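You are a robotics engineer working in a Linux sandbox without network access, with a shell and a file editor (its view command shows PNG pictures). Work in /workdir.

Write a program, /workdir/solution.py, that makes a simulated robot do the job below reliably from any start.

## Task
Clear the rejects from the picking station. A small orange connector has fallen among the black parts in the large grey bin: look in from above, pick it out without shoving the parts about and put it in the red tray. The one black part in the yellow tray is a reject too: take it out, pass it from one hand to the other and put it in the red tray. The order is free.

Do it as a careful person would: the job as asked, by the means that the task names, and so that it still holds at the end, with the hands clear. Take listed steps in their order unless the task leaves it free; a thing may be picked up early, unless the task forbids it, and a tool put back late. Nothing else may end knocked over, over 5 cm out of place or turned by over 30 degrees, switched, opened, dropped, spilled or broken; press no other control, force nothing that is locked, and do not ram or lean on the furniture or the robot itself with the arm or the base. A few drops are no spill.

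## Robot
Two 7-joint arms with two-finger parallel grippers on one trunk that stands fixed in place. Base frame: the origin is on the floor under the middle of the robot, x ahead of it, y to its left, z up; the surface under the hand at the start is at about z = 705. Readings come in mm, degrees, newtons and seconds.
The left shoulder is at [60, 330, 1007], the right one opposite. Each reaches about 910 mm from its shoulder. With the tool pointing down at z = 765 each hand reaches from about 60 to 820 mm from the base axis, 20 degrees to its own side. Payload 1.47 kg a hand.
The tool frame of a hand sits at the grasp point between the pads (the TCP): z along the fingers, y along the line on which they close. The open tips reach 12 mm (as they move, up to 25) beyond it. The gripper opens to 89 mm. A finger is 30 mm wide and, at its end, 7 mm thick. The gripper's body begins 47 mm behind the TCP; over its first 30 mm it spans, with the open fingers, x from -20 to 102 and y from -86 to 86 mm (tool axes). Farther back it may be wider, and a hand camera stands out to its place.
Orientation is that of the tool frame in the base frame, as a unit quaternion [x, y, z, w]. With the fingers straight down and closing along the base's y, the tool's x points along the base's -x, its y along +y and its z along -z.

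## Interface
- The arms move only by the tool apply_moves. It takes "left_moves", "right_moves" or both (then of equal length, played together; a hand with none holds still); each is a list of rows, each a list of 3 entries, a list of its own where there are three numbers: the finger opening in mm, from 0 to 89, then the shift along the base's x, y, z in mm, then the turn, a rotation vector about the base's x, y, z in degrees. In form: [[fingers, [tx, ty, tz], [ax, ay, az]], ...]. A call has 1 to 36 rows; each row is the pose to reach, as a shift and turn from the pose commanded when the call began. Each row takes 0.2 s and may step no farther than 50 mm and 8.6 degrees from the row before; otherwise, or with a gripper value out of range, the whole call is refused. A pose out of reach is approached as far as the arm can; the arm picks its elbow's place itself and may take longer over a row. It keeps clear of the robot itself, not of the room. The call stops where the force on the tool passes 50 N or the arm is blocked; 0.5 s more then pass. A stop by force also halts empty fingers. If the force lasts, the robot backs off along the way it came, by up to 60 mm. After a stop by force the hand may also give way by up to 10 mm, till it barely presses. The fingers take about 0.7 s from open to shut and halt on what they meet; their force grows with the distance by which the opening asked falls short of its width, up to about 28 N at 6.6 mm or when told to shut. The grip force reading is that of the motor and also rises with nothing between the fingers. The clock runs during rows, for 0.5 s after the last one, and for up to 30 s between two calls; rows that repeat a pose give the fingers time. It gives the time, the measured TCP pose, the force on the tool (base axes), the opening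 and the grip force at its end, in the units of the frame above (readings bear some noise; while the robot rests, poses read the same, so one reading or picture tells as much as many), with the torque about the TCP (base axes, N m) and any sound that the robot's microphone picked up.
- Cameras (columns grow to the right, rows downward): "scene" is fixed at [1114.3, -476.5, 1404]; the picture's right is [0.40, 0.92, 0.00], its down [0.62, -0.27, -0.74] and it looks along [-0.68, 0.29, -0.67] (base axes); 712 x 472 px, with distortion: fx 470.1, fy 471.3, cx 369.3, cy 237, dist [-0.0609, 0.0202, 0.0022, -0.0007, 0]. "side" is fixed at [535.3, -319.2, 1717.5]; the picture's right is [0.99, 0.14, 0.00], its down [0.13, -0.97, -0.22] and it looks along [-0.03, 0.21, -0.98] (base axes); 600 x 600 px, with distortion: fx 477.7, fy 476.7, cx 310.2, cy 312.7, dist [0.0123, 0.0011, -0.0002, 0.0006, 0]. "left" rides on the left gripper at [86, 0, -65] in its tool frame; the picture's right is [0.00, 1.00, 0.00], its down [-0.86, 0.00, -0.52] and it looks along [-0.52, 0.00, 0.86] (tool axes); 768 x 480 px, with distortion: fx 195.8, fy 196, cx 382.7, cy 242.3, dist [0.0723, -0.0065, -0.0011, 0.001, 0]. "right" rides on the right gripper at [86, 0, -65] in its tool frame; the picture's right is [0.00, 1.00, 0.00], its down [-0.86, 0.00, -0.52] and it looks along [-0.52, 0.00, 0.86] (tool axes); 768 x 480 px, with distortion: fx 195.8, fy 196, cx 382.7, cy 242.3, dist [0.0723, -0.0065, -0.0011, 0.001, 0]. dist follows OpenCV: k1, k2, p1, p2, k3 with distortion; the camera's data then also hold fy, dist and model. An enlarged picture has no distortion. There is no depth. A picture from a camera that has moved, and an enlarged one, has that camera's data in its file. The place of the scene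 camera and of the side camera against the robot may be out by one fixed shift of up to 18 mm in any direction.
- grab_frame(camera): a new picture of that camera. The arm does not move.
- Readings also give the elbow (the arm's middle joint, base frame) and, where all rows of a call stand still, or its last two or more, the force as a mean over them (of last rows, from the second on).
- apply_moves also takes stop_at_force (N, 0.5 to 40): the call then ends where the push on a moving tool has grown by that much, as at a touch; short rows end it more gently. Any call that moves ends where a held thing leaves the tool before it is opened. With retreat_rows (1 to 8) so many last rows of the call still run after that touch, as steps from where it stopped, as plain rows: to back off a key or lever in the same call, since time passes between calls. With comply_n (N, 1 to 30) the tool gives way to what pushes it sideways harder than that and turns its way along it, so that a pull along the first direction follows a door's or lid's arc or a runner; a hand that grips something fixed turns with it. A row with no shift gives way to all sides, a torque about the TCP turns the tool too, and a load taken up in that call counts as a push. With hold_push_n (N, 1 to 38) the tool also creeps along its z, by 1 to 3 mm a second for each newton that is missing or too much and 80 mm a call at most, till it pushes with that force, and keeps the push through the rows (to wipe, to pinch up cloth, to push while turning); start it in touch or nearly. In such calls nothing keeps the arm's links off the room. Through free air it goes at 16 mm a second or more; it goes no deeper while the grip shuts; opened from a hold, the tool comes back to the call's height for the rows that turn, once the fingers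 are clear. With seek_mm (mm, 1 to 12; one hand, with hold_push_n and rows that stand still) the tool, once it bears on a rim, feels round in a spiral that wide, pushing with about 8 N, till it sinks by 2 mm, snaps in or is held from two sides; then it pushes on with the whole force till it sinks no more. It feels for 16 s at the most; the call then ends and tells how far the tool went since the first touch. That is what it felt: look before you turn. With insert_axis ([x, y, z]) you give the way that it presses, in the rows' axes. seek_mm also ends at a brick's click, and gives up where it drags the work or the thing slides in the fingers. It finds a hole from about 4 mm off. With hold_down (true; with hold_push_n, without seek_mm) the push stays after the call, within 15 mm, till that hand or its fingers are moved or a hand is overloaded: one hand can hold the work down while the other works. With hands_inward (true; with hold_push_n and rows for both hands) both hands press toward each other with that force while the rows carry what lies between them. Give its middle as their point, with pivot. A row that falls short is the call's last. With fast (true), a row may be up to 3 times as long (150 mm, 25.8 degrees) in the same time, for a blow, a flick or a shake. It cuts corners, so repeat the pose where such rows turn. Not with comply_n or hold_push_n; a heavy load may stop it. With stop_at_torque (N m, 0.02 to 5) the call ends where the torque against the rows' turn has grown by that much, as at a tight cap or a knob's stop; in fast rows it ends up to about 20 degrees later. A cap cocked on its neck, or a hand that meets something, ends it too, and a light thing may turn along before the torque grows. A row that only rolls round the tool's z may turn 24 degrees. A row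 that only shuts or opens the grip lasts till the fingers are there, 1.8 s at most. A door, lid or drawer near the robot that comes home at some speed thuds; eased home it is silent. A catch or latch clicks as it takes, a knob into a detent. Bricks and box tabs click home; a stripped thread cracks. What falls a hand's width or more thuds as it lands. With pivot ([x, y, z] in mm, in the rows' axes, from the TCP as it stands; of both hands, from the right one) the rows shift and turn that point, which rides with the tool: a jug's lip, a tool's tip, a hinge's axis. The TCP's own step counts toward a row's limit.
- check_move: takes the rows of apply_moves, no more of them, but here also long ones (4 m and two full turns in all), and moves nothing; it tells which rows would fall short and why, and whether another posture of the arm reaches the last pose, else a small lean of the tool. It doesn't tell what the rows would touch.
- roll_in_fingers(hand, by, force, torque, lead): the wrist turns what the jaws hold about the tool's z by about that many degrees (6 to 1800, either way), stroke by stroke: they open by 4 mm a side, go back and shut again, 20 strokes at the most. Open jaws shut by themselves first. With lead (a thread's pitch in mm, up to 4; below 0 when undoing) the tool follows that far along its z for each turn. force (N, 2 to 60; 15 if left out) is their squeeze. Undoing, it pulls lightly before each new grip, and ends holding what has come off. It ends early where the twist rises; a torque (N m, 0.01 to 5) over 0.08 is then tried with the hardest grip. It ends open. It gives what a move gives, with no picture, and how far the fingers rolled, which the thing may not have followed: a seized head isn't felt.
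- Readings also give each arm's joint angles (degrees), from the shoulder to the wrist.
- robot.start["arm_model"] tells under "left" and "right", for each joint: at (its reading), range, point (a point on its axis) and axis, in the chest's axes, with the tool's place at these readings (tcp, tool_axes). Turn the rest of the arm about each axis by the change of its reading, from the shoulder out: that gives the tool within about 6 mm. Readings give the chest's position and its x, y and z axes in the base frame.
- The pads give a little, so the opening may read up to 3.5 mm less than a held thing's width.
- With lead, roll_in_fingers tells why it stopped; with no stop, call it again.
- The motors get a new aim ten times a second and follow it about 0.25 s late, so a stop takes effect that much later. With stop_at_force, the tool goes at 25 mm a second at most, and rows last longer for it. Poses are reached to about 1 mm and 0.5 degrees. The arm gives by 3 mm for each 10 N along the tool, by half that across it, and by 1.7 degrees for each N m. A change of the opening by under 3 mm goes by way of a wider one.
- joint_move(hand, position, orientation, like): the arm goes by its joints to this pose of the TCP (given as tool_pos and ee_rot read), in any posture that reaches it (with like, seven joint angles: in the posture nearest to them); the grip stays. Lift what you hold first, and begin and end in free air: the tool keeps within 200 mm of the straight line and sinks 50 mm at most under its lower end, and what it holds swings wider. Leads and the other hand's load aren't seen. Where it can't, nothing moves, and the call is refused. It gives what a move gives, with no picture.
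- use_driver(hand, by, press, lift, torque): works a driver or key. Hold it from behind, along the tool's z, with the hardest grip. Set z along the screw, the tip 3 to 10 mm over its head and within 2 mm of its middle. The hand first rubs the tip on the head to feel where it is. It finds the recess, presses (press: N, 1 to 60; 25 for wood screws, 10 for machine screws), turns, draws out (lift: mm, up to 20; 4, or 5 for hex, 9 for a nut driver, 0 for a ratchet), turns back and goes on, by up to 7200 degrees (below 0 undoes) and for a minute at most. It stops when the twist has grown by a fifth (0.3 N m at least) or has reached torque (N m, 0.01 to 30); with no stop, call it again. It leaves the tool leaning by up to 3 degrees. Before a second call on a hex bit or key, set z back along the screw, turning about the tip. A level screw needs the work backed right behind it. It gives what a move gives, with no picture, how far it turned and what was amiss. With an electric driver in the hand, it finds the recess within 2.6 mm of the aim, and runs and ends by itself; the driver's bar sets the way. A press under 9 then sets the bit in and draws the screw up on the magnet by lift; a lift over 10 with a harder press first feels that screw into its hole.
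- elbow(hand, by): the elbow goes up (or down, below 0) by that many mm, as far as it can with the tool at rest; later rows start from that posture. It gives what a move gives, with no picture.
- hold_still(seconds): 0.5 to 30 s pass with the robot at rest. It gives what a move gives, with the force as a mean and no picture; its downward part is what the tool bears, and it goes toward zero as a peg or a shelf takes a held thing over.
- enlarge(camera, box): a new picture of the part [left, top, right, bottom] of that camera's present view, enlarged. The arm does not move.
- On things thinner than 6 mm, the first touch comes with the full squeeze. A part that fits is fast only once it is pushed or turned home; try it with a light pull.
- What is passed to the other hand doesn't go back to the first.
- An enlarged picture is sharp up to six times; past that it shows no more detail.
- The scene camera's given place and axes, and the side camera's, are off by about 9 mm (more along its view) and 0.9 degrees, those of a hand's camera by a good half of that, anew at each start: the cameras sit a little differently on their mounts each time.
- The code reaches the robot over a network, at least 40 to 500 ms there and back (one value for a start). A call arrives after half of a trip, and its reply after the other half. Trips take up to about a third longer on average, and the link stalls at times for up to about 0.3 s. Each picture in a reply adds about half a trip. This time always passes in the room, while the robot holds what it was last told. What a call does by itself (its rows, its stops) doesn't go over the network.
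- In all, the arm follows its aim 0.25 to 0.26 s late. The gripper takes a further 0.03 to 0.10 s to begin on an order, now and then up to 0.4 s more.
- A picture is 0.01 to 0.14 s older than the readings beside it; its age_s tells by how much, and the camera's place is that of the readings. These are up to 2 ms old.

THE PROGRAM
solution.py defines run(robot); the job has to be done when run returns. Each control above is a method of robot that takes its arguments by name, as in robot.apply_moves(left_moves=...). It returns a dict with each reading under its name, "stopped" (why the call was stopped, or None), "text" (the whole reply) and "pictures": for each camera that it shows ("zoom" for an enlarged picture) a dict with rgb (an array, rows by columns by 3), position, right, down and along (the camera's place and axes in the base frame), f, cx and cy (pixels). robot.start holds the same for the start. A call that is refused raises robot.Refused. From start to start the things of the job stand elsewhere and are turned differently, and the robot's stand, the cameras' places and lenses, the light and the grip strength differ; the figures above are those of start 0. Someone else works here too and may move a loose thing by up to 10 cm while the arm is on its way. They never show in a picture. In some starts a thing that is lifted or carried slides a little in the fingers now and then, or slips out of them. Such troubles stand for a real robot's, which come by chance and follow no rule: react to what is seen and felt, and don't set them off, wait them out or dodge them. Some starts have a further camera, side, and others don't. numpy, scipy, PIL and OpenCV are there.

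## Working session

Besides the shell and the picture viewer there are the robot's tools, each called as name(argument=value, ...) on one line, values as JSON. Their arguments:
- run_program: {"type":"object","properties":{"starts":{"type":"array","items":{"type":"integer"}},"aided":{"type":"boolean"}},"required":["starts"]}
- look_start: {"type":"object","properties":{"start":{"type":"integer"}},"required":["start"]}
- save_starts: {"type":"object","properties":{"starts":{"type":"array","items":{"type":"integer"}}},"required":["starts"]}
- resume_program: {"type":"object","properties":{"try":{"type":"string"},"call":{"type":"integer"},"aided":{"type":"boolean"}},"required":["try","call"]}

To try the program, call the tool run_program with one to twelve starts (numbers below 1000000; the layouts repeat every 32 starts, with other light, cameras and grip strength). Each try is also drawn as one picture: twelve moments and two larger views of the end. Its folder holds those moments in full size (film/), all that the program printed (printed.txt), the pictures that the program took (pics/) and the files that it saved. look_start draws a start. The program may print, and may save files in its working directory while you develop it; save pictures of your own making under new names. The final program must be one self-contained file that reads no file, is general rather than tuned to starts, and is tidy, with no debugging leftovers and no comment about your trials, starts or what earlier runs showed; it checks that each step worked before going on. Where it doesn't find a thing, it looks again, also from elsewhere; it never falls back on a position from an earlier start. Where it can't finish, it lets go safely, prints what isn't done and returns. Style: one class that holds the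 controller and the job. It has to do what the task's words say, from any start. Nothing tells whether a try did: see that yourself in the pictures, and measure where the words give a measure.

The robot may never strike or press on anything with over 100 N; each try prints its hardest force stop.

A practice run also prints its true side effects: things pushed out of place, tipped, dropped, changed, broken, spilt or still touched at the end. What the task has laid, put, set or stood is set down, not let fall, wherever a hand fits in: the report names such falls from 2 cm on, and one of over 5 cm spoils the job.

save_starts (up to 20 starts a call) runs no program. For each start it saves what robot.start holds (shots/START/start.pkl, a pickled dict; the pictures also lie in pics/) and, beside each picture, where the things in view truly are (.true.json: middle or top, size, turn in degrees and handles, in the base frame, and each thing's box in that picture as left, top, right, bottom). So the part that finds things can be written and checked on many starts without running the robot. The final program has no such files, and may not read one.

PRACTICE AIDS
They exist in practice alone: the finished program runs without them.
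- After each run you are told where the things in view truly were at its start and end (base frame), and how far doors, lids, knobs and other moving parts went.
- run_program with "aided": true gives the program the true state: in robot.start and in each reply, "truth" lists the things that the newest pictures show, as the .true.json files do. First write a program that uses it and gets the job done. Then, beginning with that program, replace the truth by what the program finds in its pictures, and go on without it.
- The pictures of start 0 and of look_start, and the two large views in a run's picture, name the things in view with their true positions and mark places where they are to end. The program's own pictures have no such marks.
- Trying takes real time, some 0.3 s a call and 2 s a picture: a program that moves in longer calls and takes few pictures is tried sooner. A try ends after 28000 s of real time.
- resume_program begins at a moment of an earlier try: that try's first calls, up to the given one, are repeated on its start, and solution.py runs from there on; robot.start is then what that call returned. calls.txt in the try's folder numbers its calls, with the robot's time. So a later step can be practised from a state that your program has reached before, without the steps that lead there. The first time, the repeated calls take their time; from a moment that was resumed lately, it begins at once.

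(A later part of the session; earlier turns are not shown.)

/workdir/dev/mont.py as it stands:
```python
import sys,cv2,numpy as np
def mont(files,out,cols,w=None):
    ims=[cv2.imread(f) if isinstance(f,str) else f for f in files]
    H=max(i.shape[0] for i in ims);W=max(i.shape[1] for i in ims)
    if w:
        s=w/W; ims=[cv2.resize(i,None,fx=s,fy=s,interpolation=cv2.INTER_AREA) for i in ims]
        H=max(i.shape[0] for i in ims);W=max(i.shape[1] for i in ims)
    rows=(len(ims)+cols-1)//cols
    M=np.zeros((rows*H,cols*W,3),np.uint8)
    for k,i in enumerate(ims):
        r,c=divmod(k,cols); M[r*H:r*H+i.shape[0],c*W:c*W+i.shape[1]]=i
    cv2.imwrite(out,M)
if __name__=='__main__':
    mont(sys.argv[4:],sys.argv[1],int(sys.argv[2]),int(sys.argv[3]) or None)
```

View /workdir/dev/m1.png

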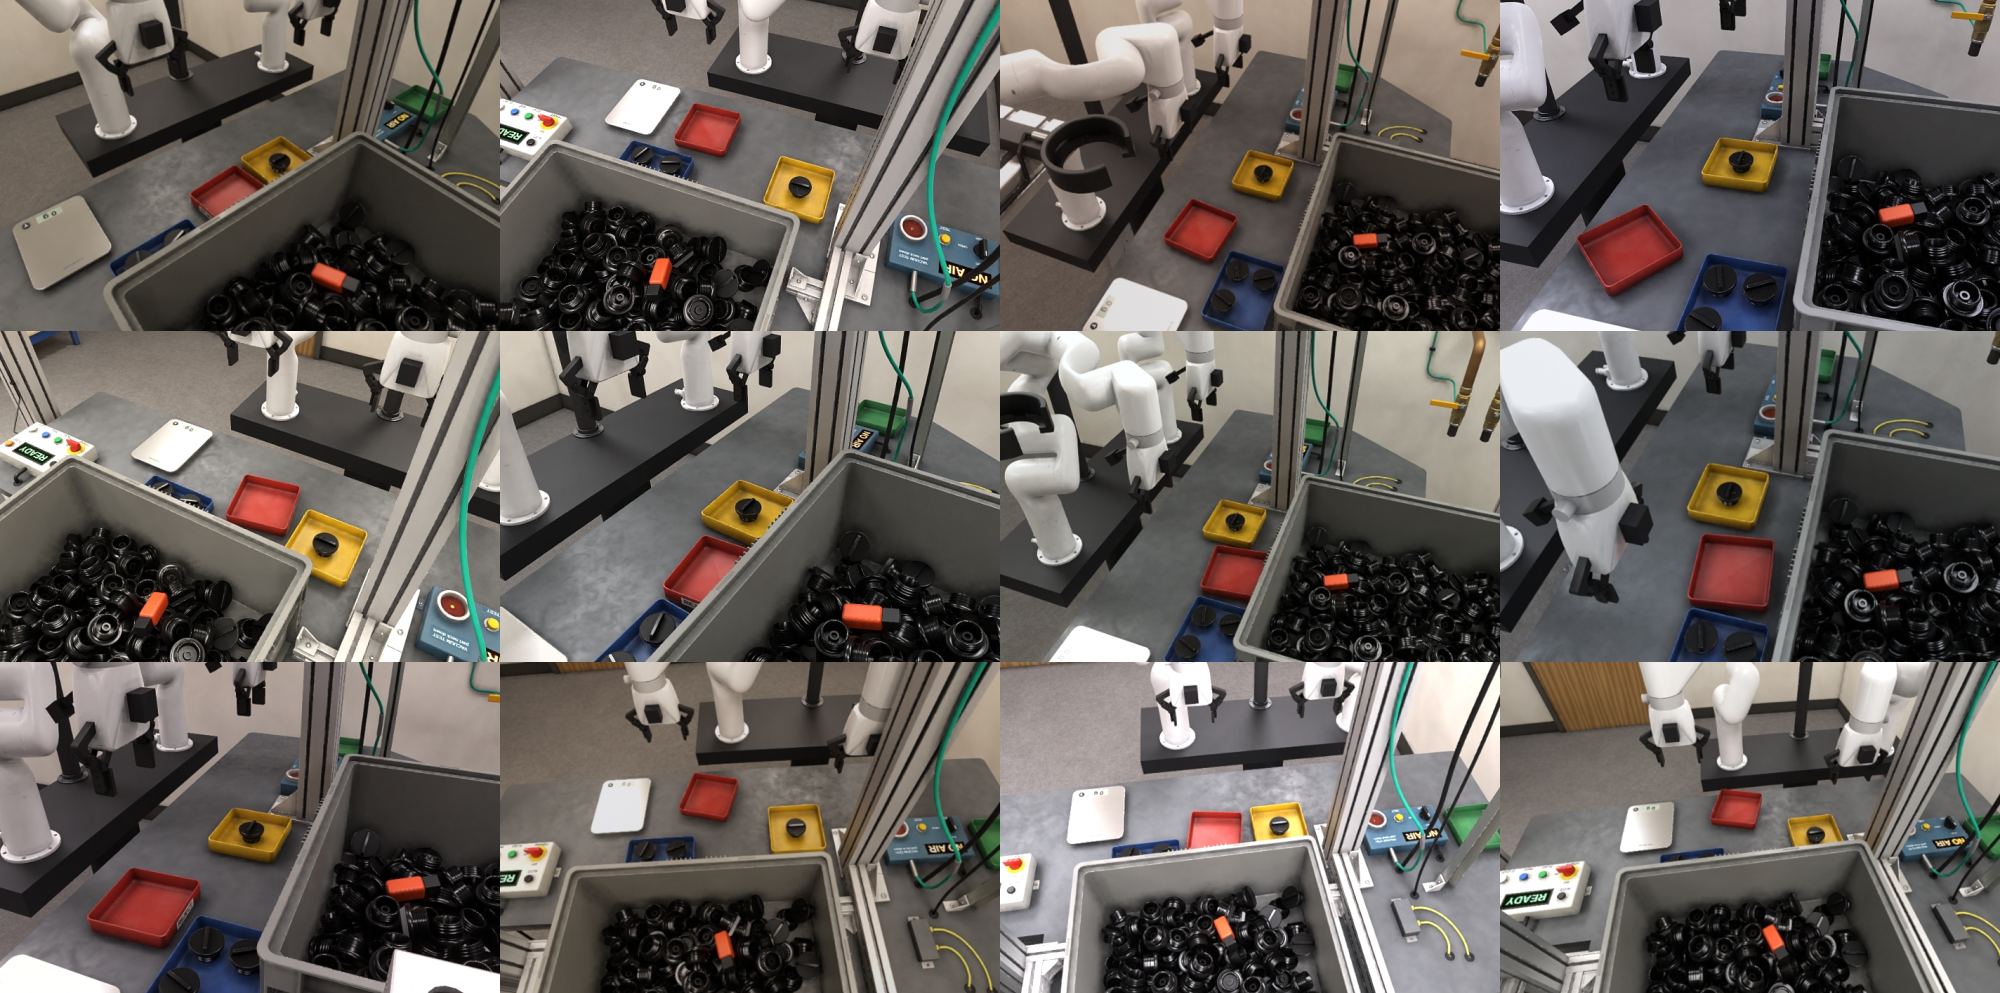

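View /workdir/dev/m2.png

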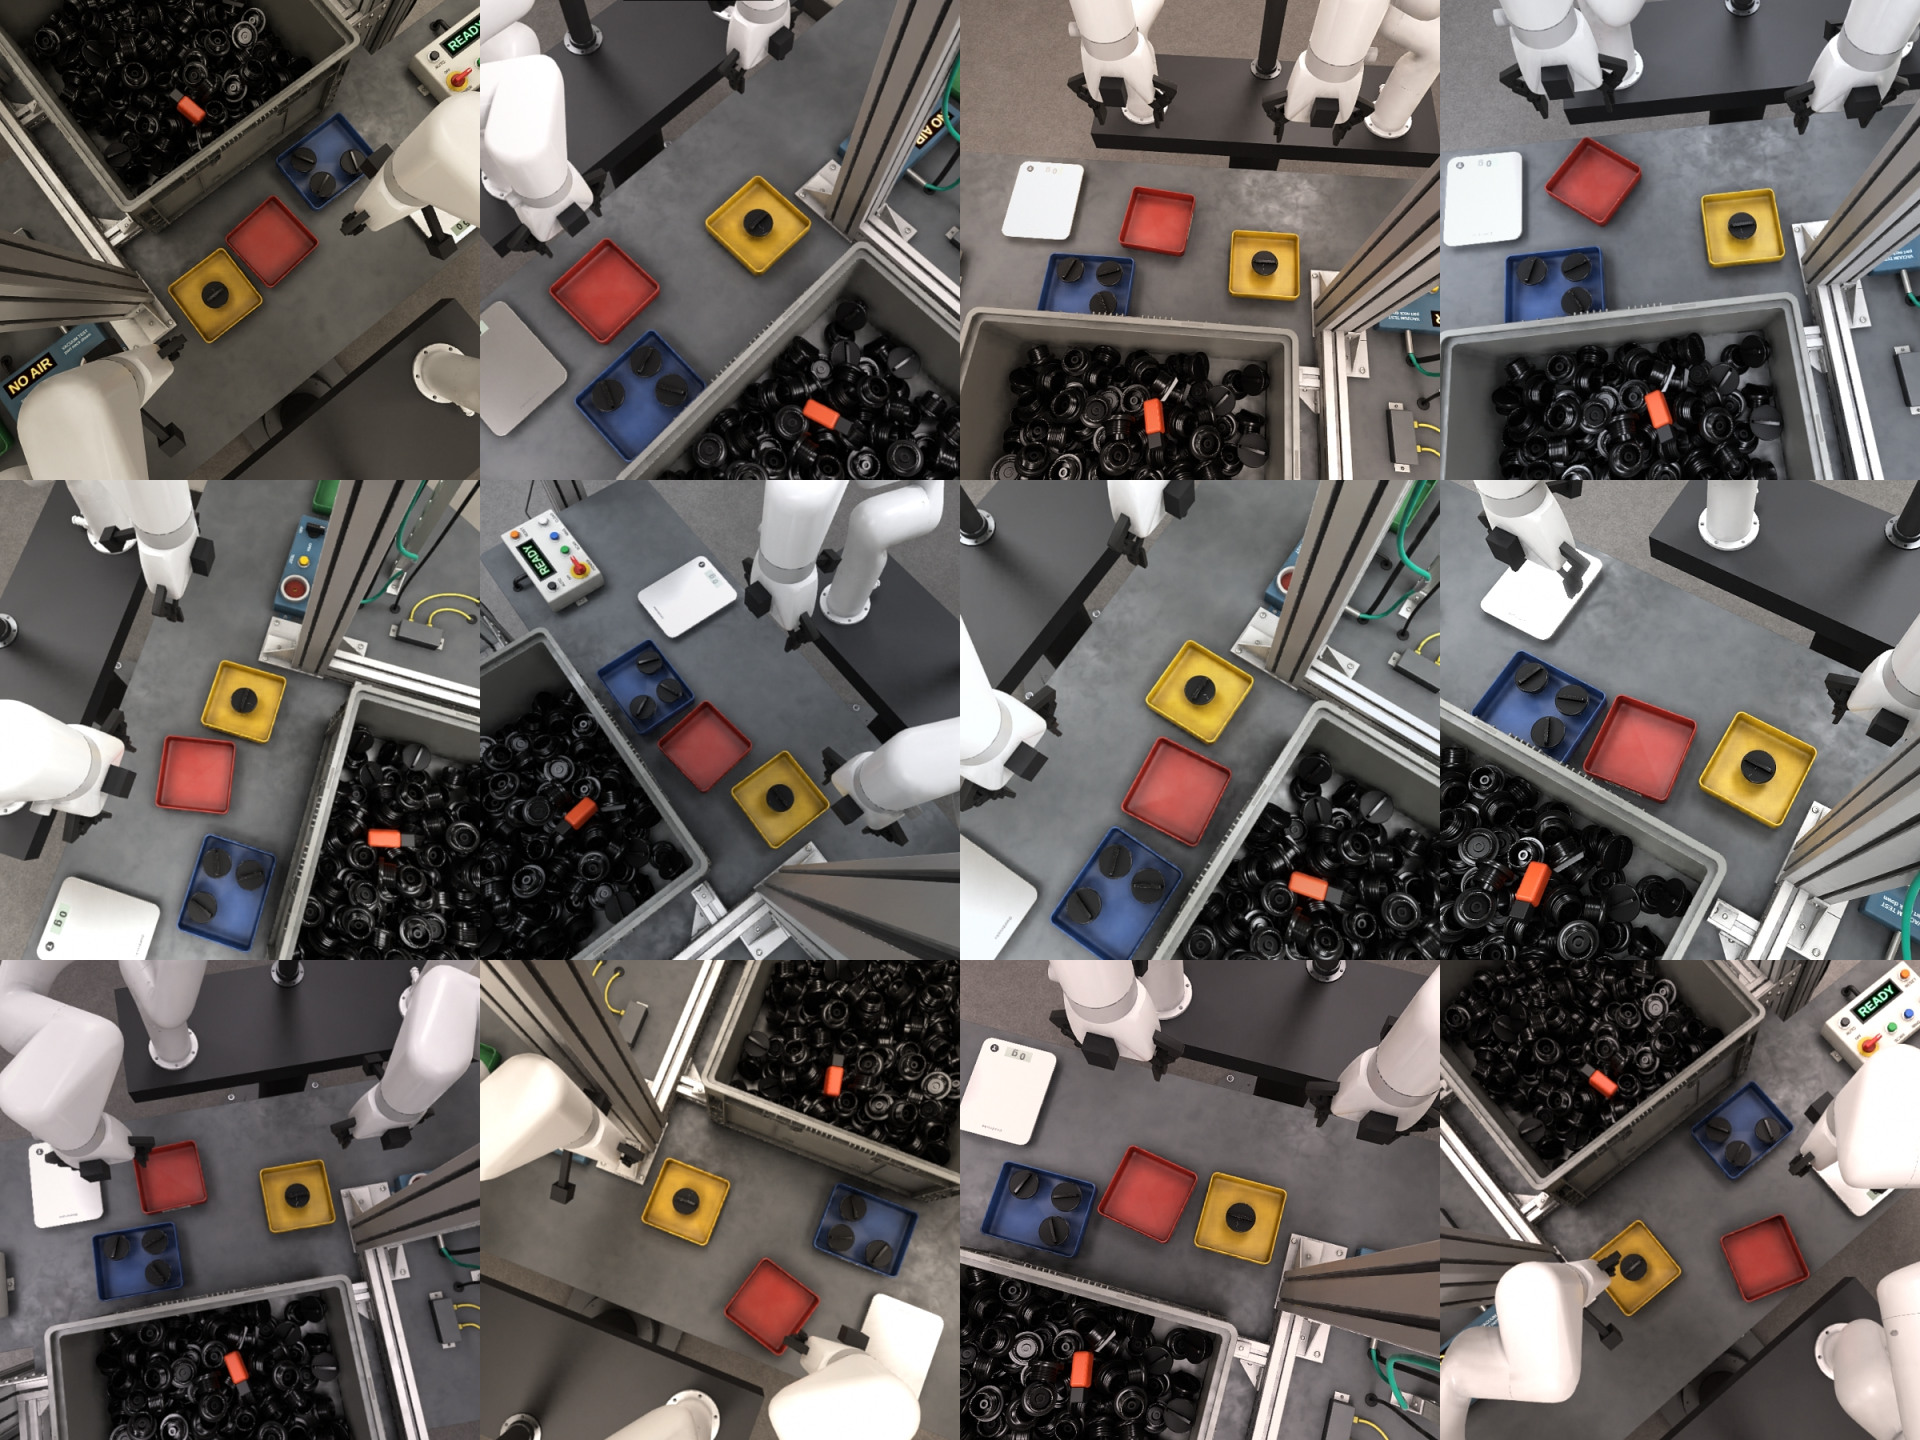

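```bash
cd /workdir; cat > solution.py <<'E'
import numpy as np
def proj(p,X):
    d=np.array(X,float)-p['position']
    z=d@p['along']; return p['cx']+p['f']*(d@p['right'])/z, p['cy']+p['f']*(d@p['down'])/z
def run(robot):
    s=robot.start
    for cam,X,h in [('scene',[500,-90,729],45),('side',[500,-90,729],45),('left',[500,-90,729],40),('scene',[864,-295,817],60),('side',[864,-295,817],60),('scene',[404,-362,1150],110),('side',[404,-362,1150],110),('side',[462,21,1130],110)]:
        u,v=proj(s['pictures'][cam],X)
        H,W=s['pictures'][cam]['rgb'].shape[:2]
        box=[int(max(0,u-h)),int(max(0,v-h)),int(min(W,u+h)),int(min(H,v+h))]
        try:
            r=robot.enlarge(camera=cam,box=box)
            print(cam,box,r['text'],{k:{a:(b if a!='rgb' else b.shape) for a,b in p.items()} for k,p in r['pictures'].items()}, list(r))
        except robot.Refused as e: print('refused',e)
    r=robot.apply_moves(right_moves=[[89,[0,0,20],[0,0,0]]])
    print(r['text'],list(r),list(r['pictures']))
    r=robot.check_move(right_moves=[[89,[400,70,0],[0,0,0]],[89,[460,70,-280],[0,0,0]]])
    print(r)
    r=robot.hold_still(seconds=0.5)
    print(r)
    print([m for m in dir(robot) if not m.startswith('_')])
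E
```

```text
(no output)
```

run_program(starts=[5])

```text
start 5: the program ran to its end; ended at 7 s after 11 calls; force stops 0; side effects: none; picture: runs/003_start5/film.png
truly, at the start (base frame, mm): orange connector middle [864.0, -295.0, 817.0], turned 49.0 degrees; red tray middle [350.0, -403.0, 722.0], turned -129.0 degrees; cracked plastic part middle [500.0, -90.0, 729.0], turned -90.0 degrees; yellow tray middle [500.0, -90.0, 722.0], turned -90.0 degrees; black plastic part middle [552.0, -448.0, 729.0], turned -70.0 degrees; yellow test button middle [535.0, 285.0, 752.0], slid to -0.0 (shut 0.0, open 4.0); black plastic part middle [550.0, -540.0, 729.0], turned -20.0 degrees; black plastic part middle [626.0, -450.0, 729.0], turned 30.0 degrees; blue tray middle [590.0, -495.0, 722.0], turned -90.0 degrees; black plastic part middle [767.0, -107.0, 765.0], turned -100.0 degrees
truly, at the end (base frame, mm): orange connector middle [864.0, -295.0, 817.0], turned 49.0 degrees; red tray middle [350.0, -403.0, 722.0], turned -129.0 degrees; cracked plastic part middle [500.0, -90.0, 729.0], turned -90.0 degrees; yellow tray middle [500.0, -90.0, 722.0], turned -90.0 degrees; black plastic part middle [552.0, -448.0, 729.0], turned -70.0 degrees; yellow test button middle [535.0, 285.0, 752.0], slid to -0.0 (shut 0.0, open 4.0); black plastic part middle [550.0, -540.0, 729.0], turned -20.0 degrees; black plastic part middle [626.0, -450.0, 729.0], turned 30.0 degrees; black plastic part middle [767.0, -107.0, 765.0], turned -100.0 degrees; blue tray middle [590.0, -495.0, 722.0], turned -90.0 degrees
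truly, parts that move: yellow test button slides from 0 (shut) to 4 (open) mm: -0 at the start, -0 to -0 on the way, -0 at the end
, 0.0], [0.0, 0.0, 1.0]] ['stopped', 'text', 'time', 'left_tool_pos', 'left_ee_rot', 'left_ft_force', 'left_moment', 'left_grip_width', 'left_grasp_force', 'left_joint angles', 'left_elbow', 'right_tool_pos', 'right_ee_rot', 'right_ft_force', 'right_moment', 'right_grip_width', 'right_grasp_force', 'right_joint angles', 'right_elbow', "right joints allow a turn about the tool's z of", 'chest position', 'chest axes', 'pictures'] []
{'stopped': None, 'text': 'right hand would fall short: row 1, 2 (row 1: joint 7 at its end (1 is at the shoulder); short by 114.0 mm and 0.0 degrees; no clear posture reaches the last pose from here)', 'right hand would fall short': 'row 1, 2 (row 1: joint 7 at its end (1 is at the shoulder); short by 114.0 mm and 0.0 degrees; no clear posture reaches the last pose from here)', 'pictures': {}}
{'stopped': None, 'text': 'time: 6.8\nleft_tool_pos: [462.4, 21.4, 1051.6]\nleft_ee_rot: [0.0, 1.0, 0.0, 0.0]\nleft_ft_force: [0.4, -0.2, -0.6]\nleft_mean force: [0.01, -0.11, 0.06]\nleft_moment: [-0.03, 0.03, 0.0]\nleft_grip_width: 89.0\nleft_grasp_force: 0.1\nleft_joint angles: [25.2, 5.5, 13.0, 96.6, -1.3, 78.0, -141.6]\nleft_elbow: [126.5, 284.6, 1293.5]\nright_tool_pos: [404.2, -362.5, 1096.0]\nright_ee_rot: [0.0, 1.0, 0.001, 0.001]\nright_ft_force: [0.3, -0.2, 0.1]\nright_mean force: [-0.04, -0.06, 0.04]\nright_moment: [0.01, -0.02, -0.01]\nright_grip_width: 88.8\nright_grasp_force: 0.1\nright_joint angles: [-65.7, -38.4, 41.1, 118.8, 24.2, 91.8, 149.4]\nright_elbow: [28.1, -178.5, 1259.3]\nchest position: [0.1, 0.0, 1007.1]\nchest axes: [[1.0, 0.0, 0.0], [0.0, 1.0, 0.0], [0.0, 0.0, 1.0]]', 'time': 6.8, 'left_tool_pos':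 [462.4, 21.4, 1051.6], 'left_ee_rot': [0.0, 1.0, 0.0, 0.0], 'left_ft_force': [0.4, -0.2, -0.6], 'left_mean force': [0.01, -0.11, 0.06], 'left_moment': [-0.03, 0.03, 0.0], 'left_grip_width': 89.0, 'left_grasp_force': 0.1, 'left_joint angles': [25.2, 5.5, 13.0, 96.6, -1.3, 78.0, -141.6], 'left_elbow': [126.5, 284.6, 1293.5], 'right_tool_pos': [404.2, -362.5, 1096.0], 'right_ee_rot': [0.0, 1.0, 0.001, 0.001], 'right_ft_force': [0.3, -0.2, 0.1], 'right_mean force': [-0.04, -0.06, 0.04], 'right_moment': [0.01, -0.02, -0.01], 'right_grip_width': 88.8, 'right_grasp_force': 0.1, 'right_joint angles': [-65.7, -38.4, 41.1, 118.8, 24.2, 91.8, 149.4], 'right_elbow': [28.1, -178.5, 1259.3], 'chest position': [0.1, 0.0, 1007.1], 'chest axes': [[1.0, 0.0, 0.0], [0.0, 1.0, 0.0], [0.0, 0.0, 1.0]], 'pictures': {}}
['Refused', 'start']
```

```bash
cd /workdir; ls runs/003_start5 runs/003_start5/*/; cat runs/003_start5/calls.txt; head -c 2500 runs/003_start5/printed.txt; grep -n "joints allow" runs/003_start5/printed.txt | cut -c1-300; python3 dev/mont.py dev/m1.png 4 500 $(ls runs/003_start5/pics/*zoom*.png)
```

```text
runs/003_start5:
calls.txt
film
film.png
pics
printed.txt
solution.py

runs/003_start5/film/:
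00_0s.png
01_0s.png
02_0s.png
03_5s.png
04_5s.png
05_5s.png
06_5s.png
07_5s.png
08_5s.png
09_7s.png
10_7s.png
11_7s.png

runs/003_start5/pics/:
000_left.json
000_left.png
000_right.json
000_right.png
000_scene.json
000_scene.png
000_side.json
000_side.png
001_zoom.json
001_zoom.png
002_zoom.json
002_zoom.png
003_zoom.json
003_zoom.png
004_zoom.json
004_zoom.png
005_zoom.json
005_zoom.png
006_zoom.json
006_zoom.png
007_zoom.json
007_zoom.png
008_zoom.json
008_zoom.png
1 0.3 s enlarge
2 0.8 s enlarge
3 1.3 s enlarge
4 1.8 s enlarge
5 2.3 s enlarge
6 2.8 s enlarge
7 3.3 s enlarge
8 3.9 s enlarge
9 5.1 s apply_moves
10 5.5 s check_move
11 6.8 s hold_still
scene [300, 185, 390, 275] 5.28 times; it has an f, cx and cy of its own {'zoom': {'position': array([ 728.6, -902.9, 1373.9]), 'right': array([0.9749, 0.2228, 0.    ]), 'down': array([ 0.1372, -0.6003, -0.7879]), 'along': array([-0.1756,  0.7681, -0.6158]), 'f': 3137.5, 'cx': 484.3, 'cy': 274.5, 'age_s': 0.107, 'rgb': (475, 712, 3)}} ['stopped', 'text', '5.28 times; it has an f, cx and cy of its own', 'pictures']
side [329, 239, 419, 329] 6.66 times; it has an f, cx and cy of its own {'zoom': {'position': array([ 855.2, -243. , 1666.4]), 'right': array([0.111 , 0.9938, 0.    ]), 'down': array([ 0.941 , -0.1051, -0.3218]), 'along': array([-0.3198,  0.0357, -0.9468]), 'f': 3829.8, 'cx': -124.3, 'cy': 491.4, 'age_s': 0.092, 'rgb': (600, 600, 3)}} ['stopped', 'text', '6.66 times; it has an f, cx and cy of its own', 'pictures']
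left [287, 155, 367, 235] 6.09 times; it has an f, cx and cy of its own {'zoom': {'position': array([ 376.8,   21.9, 1117.1]), 'right': array([-1.e-03,  1.e+00,  2.e-04]), 'down': array([8.564e-01, 7.000e-04, 5.162e-01]), 'along': array([ 5.162e-01,  7.000e-04, -8.564e-01]), 'f': 1193.0, 'cx': 718.4, 'cy': 523.2, 'age_s': 0.105, 'rgb': (480, 768, 3)}} ['stopped', 'text', '6.09 times; it has an f, cx and cy of its own', 'pictures']
scene [511, 246, 631, 366] 3.91 times; it has an f, cx and cy of its own {'zoom': {'position': array([ 728.6, -902.9, 1373.9]), 'right': array([0.9749, 0.2228, 0.    ]), 'down': array([ 0.1372, -0.6003, -0.7879]), 'along': array([-0.1756,  0.7681, -0.6158]), 'f': 2324.8, 'cx': -441.5, 'cy': -34.5, 'age_s': 0.122, 'rgb': (475, 712, 3)}} ['stopped', 'text', '3.91 times; it has an f, cx and cy of its own', 'pictures']
side [213, 459, 333, 579] 5.00 times; it has an f, cx and cy of its own {'zoom': {'position': array([ 855.2, -243. , 1666.4]), 'right': array([0.111 , 0.9938, 0.    ]), 'down': array([ 0.941 , -0.1051, -0.3218]), 'along': array([-0.3198,  0.0357, -0.9468]), 'f': 2879.0, 'cx': 485.9, 'cy': -732.6, 'age_s': 0.093, 'rgb': (600, 600, 3)}} ['stopped', 'text', '5.00 times; it has an f, cx and cy of its own', 'pictures']
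scene [68, 0, 288, 159] 2.88 times; it has an f, cx and cy of its own {'zoom': {'position': array([ 728.6, -902.9, 1373.9]), 'right': array([0.9749, 0.2228, 0.    ]), 'down': array([ 0.1372, -0.6003, -0.7879]), 'along': array([-0.1756,  0.7681, -0.6158]), 'f': 1712.3, 'cx': 917.6, 'cy': 699.6, 'age_s': 0.098, 'rgb': (475, 712, 3)}} ['stopped', 'text', '2.88 times; it has an f, cx and cy of26:right joints allow a turn about the tool's z of: [70.0, -360.0]
28:chest axes: [[1.0, 0.0, 0.0], [0.0, 1.0, 0.0], [0.0, 0.0, 1.0]] ['stopped', 'text', 'time', 'left_tool_pos', 'left_ee_rot', 'left_ft_force', 'left_moment', 'left_grip_width', 'left_grasp_force', 'left_joint angles', 'left_elbow', 'right_tool_pos', 'right_ee_rot', 'right_ft_force', 'right_moment',
```

View /workdir/dev/m1.png

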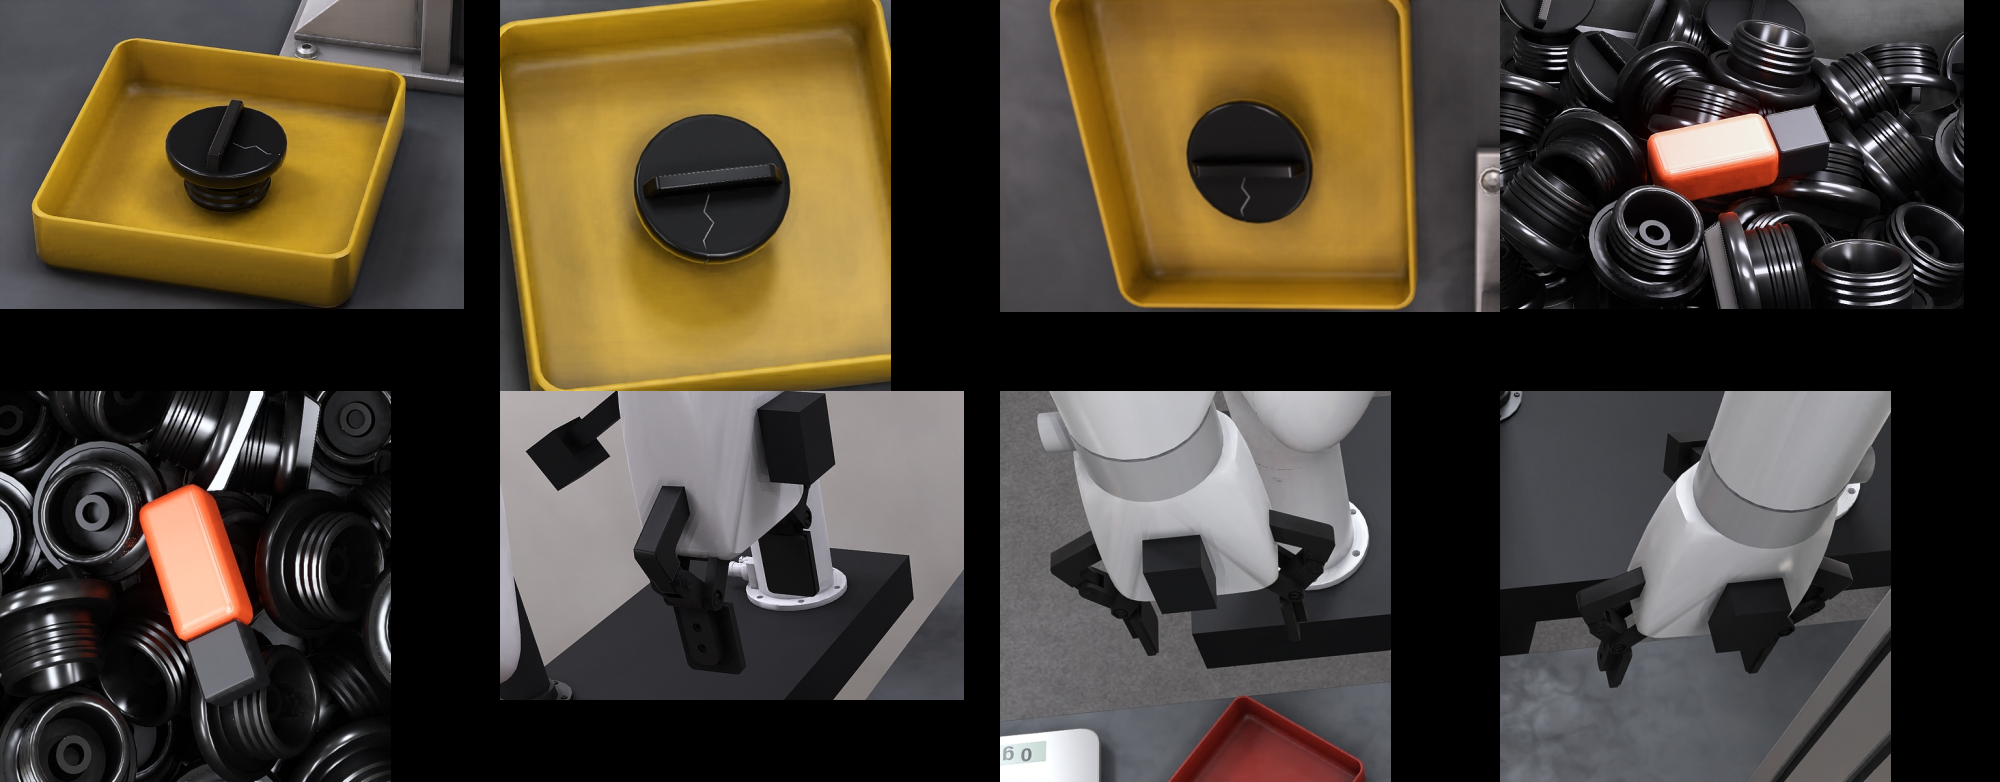

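```bash
cd /workdir; cat > dev/cam.py <<'E'
import json,pickle,cv2,numpy as np
def load(path):
    p=json.load(open(path.replace('.png','.json')))
    for k in('position','right','down','along'): p[k]=np.array(p[k],float)
    p['rgb']=cv2.imread(path)[:,:,::-1].copy()
    return p
def K(p): return np.array([[p['f'],0,p['cx']],[0,p.get('fy',p['f']),p['cy']],[0,0,1.]])
def D(p): return np.array(p.get('dist',[0]*5),float)
def Rm(p): return np.array([p['right'],p['down'],p['along']])
def proj(p,X):
    X=np.atleast_2d(np.array(X,float)); c=(X-p['position'])@Rm(p).T
    return cv2.projectPoints(c,np.zeros(3),np.zeros(3),K(p),D(p))[0][:,0]
def ray(p,uv):
    n=cv2.undistortPointsIter(np.array(uv,float).reshape(-1,1,2),K(p),D(p),None,None,(3,50,1e-9))[:,0]
    d=np.c_[n,np.ones(len(n))]@Rm(p); return d/np.linalg.norm(d,axis=1)[:,None]
def tri(obs):
    A=np.zeros((3,3));b=np.zeros(3)
    for p,uv,off in obs:
        d=ray(p,uv)[0];M=np.eye(3)-np.outer(d,d);A+=M;b+=M@(p['position']-off)
    X=np.linalg.solve(A,b)
    return X,[np.round(proj(p,X+off)[0]-uv,1) for p,uv,off in obs]
def onz(p,uv,z):
    d=ray(p,uv); return p['position']+d*((z-p['position'][2])/d[:,2])[:,None]
def yoff(s):
    import glob
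    for f in glob.glob(f'shots/{s}/pics/*.true.json'):
        for t in json.load(open(f))['things']:
            if t['name']=='yellow tray': return t['centre'][1]+40
def line(img,p,a,b,col=(0,255,0),s=1):
    P=np.linspace(a,b,40); c=(P-p['position'])@Rm(p).T
    ok=(c[:,2]>10)&(np.hypot(c[:,0],c[:,1])<2.3*c[:,2])
    uv=(proj(p,P)+.5)*s
    for i in range(39):
        if ok[i] and ok[i+1]: cv2.line(img,tuple(uv[i].astype(int)),tuple(uv[i+1].astype(int)),col,1,cv2.LINE_AA)
def box(img,p,lo,hi,col=(0,255,0),s=1):
    import itertools
    C=list(itertools.product(*zip(lo,hi)))
    for a,b in itertools.combinations(C,2):
        if sum(x!=y for x,y in zip(a,b))==1: line(img,p,np.array(a,float),np.array(b,float),col,s)
E
cat > dev/t1.py <<'E'
import sys; sys.path.insert(0,'dev')
from cam import *
from mont import mont
L=lambda s,c: load(f'shots/{s}/pics/000_{c}.png')
o=np.zeros(3)
print(tri([(L(0,'left'),(380,349),o),(L(0,'right'),(670,351),o),(L(0,'scene'),(530,210),o),(L(0,'side'),(423,251),o)]))
ims=[]
for s,c in [(0,'left'),(0,'right'),(19,'scene'),(5,'scene'),(20,'side'),(4,'side')]:
    p=L(s,c); dy=yoff(s); im=cv2.resize(p['rgb'][:,:,::-1],None,fx=1.3,fy=1.3)
    box(im,p,[700,-600+dy,705],[1100,0+dy,985],s=1.3)
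    box(im,p,[530,80+dy,705],[610,160+dy,1500],(0,0,255),s=1.3)
    ims.append(im)
mont(ims,'dev/m1.png',2)
E
python3 dev/t1.py
```

```text
(array([691.54189587, -10.43912411, 941.99513335]), [array([-6.8, -5.2]), array([ 2. , -0.4]), array([ 4.6, -1.9]), array([ 2.2, -2.5])])
```

View /workdir/dev/m1.png

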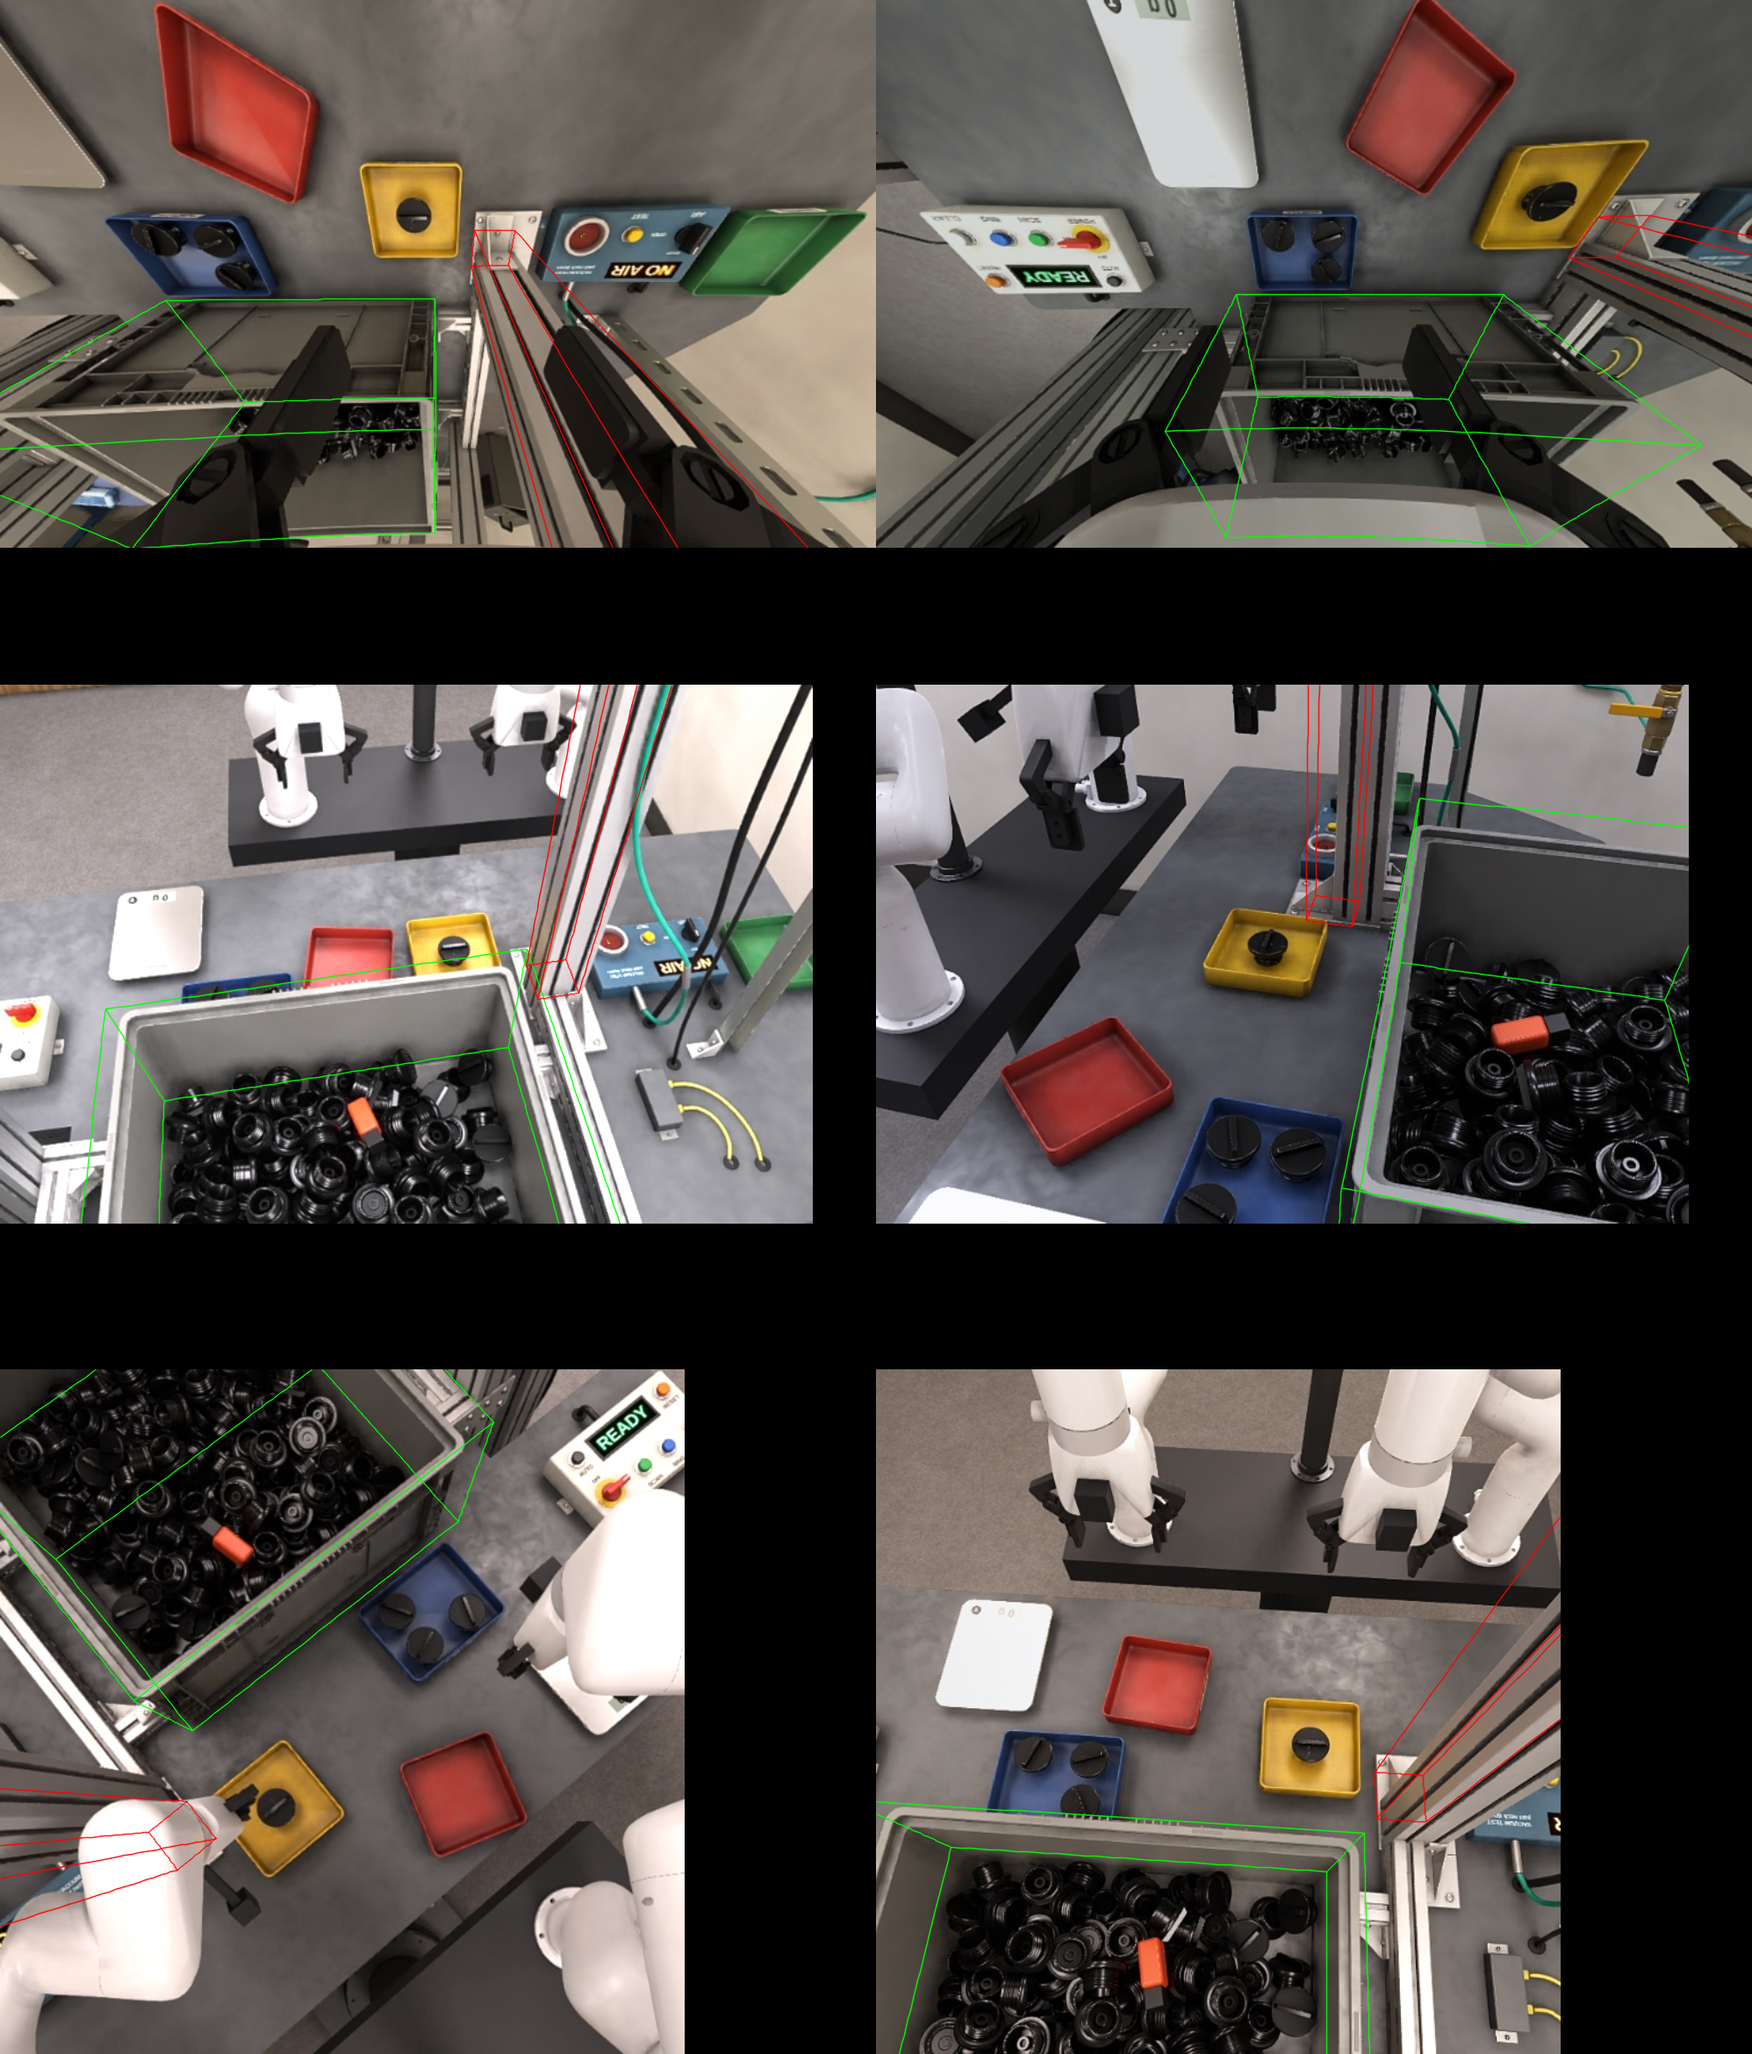

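```bash
cd /workdir; cat > dev/t2.py <<'E'
import sys; sys.path.insert(0,'dev')
from cam import *
from mont import mont
L=lambda s,c: load(f'shots/{s}/pics/000_{c}.png')
def sect(axis,ar,br,cr,cams):
    acc=0
    A,B=np.meshgrid(ar,br)
    for s in range(22):
        dy=yoff(s)
        for c in cams:
            p=L(s,c); g=np.log(cv2.cvtColor(p['rgb'],cv2.COLOR_RGB2GRAY).astype(np.float32)+10)
            st=[]
            for t in cr:
                T=np.full(A.shape,t*1.)
                P={'y':(A,T,B),'x':(T,A,B),'z':(A,B,T)}[axis]
                P=np.stack(P,-1).reshape(-1,3)+[0,dy,0]
                cc=(P-p['position'])@Rm(p).T
                x,y=cc[:,0]/cc[:,2],cc[:,1]/cc[:,2]; r2=x*x+y*y;d=p['dist'];k=1+d[0]*r2+d[1]*r2*r2
                u=(x*k+2*d[2]*x*y+d[3]*(r2+2*x*x))*p['f']+p['cx'];v=(y*k+d[2]*(r2+2*y*y)+2*d[3]*x*y)*p['fy']+p['cy']
                st.append(cv2.remap(g,u.reshape(A.shape).astype(np.float32),v.reshape(A.shape).astype(np.float32),cv2.INTER_LINEAR,borderMode=cv2.BORDER_REPLICATE))
            m=np.median(st,0).astype(np.float32)
            e=np.hypot(cv2.Sobel(m,-1,1,0),cv2.Sobel(m,-1,0,1)); acc=acc+e/ (e.mean()+.05)
    acc=cv2.GaussianBlur(acc,(0,0),1.5)
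    im=cv2.applyColorMap(((acc-acc.min())/(acc.max()-acc.min())*255).astype(np.uint8),cv2.COLORMAP_JET)[::-1]
    im=cv2.resize(im,None,fx=4,fy=4)
    for i,a in enumerate(ar):
        if a%20==0: cv2.line(im,(i*4,0),(i*4,999),(255,255,255),1); cv2.putText(im,str(a),(i*4+2,12),0,.4,(255,255,255))
    for i,b in enumerate(br[::-1]):
        if b%20==0: cv2.line(im,(0,i*4),(999,i*4),(255,255,255),1); cv2.putText(im,str(b),(2,i*4-2),0,.4,(255,255,255))
    return im
c=['scene','side','left','right']
mont([sect('y',np.arange(660,780),np.arange(880,1000),range(-540,-50,35),c),sect('x',np.arange(-80,40),np.arange(880,1000),range(730,950,25),c),sect('z',np.arange(540,700),np.arange(50,190),range(850,1150,30),c)],'dev/m1.png',3)
E
python3 dev/t2.py
```

```text
(no output)
```

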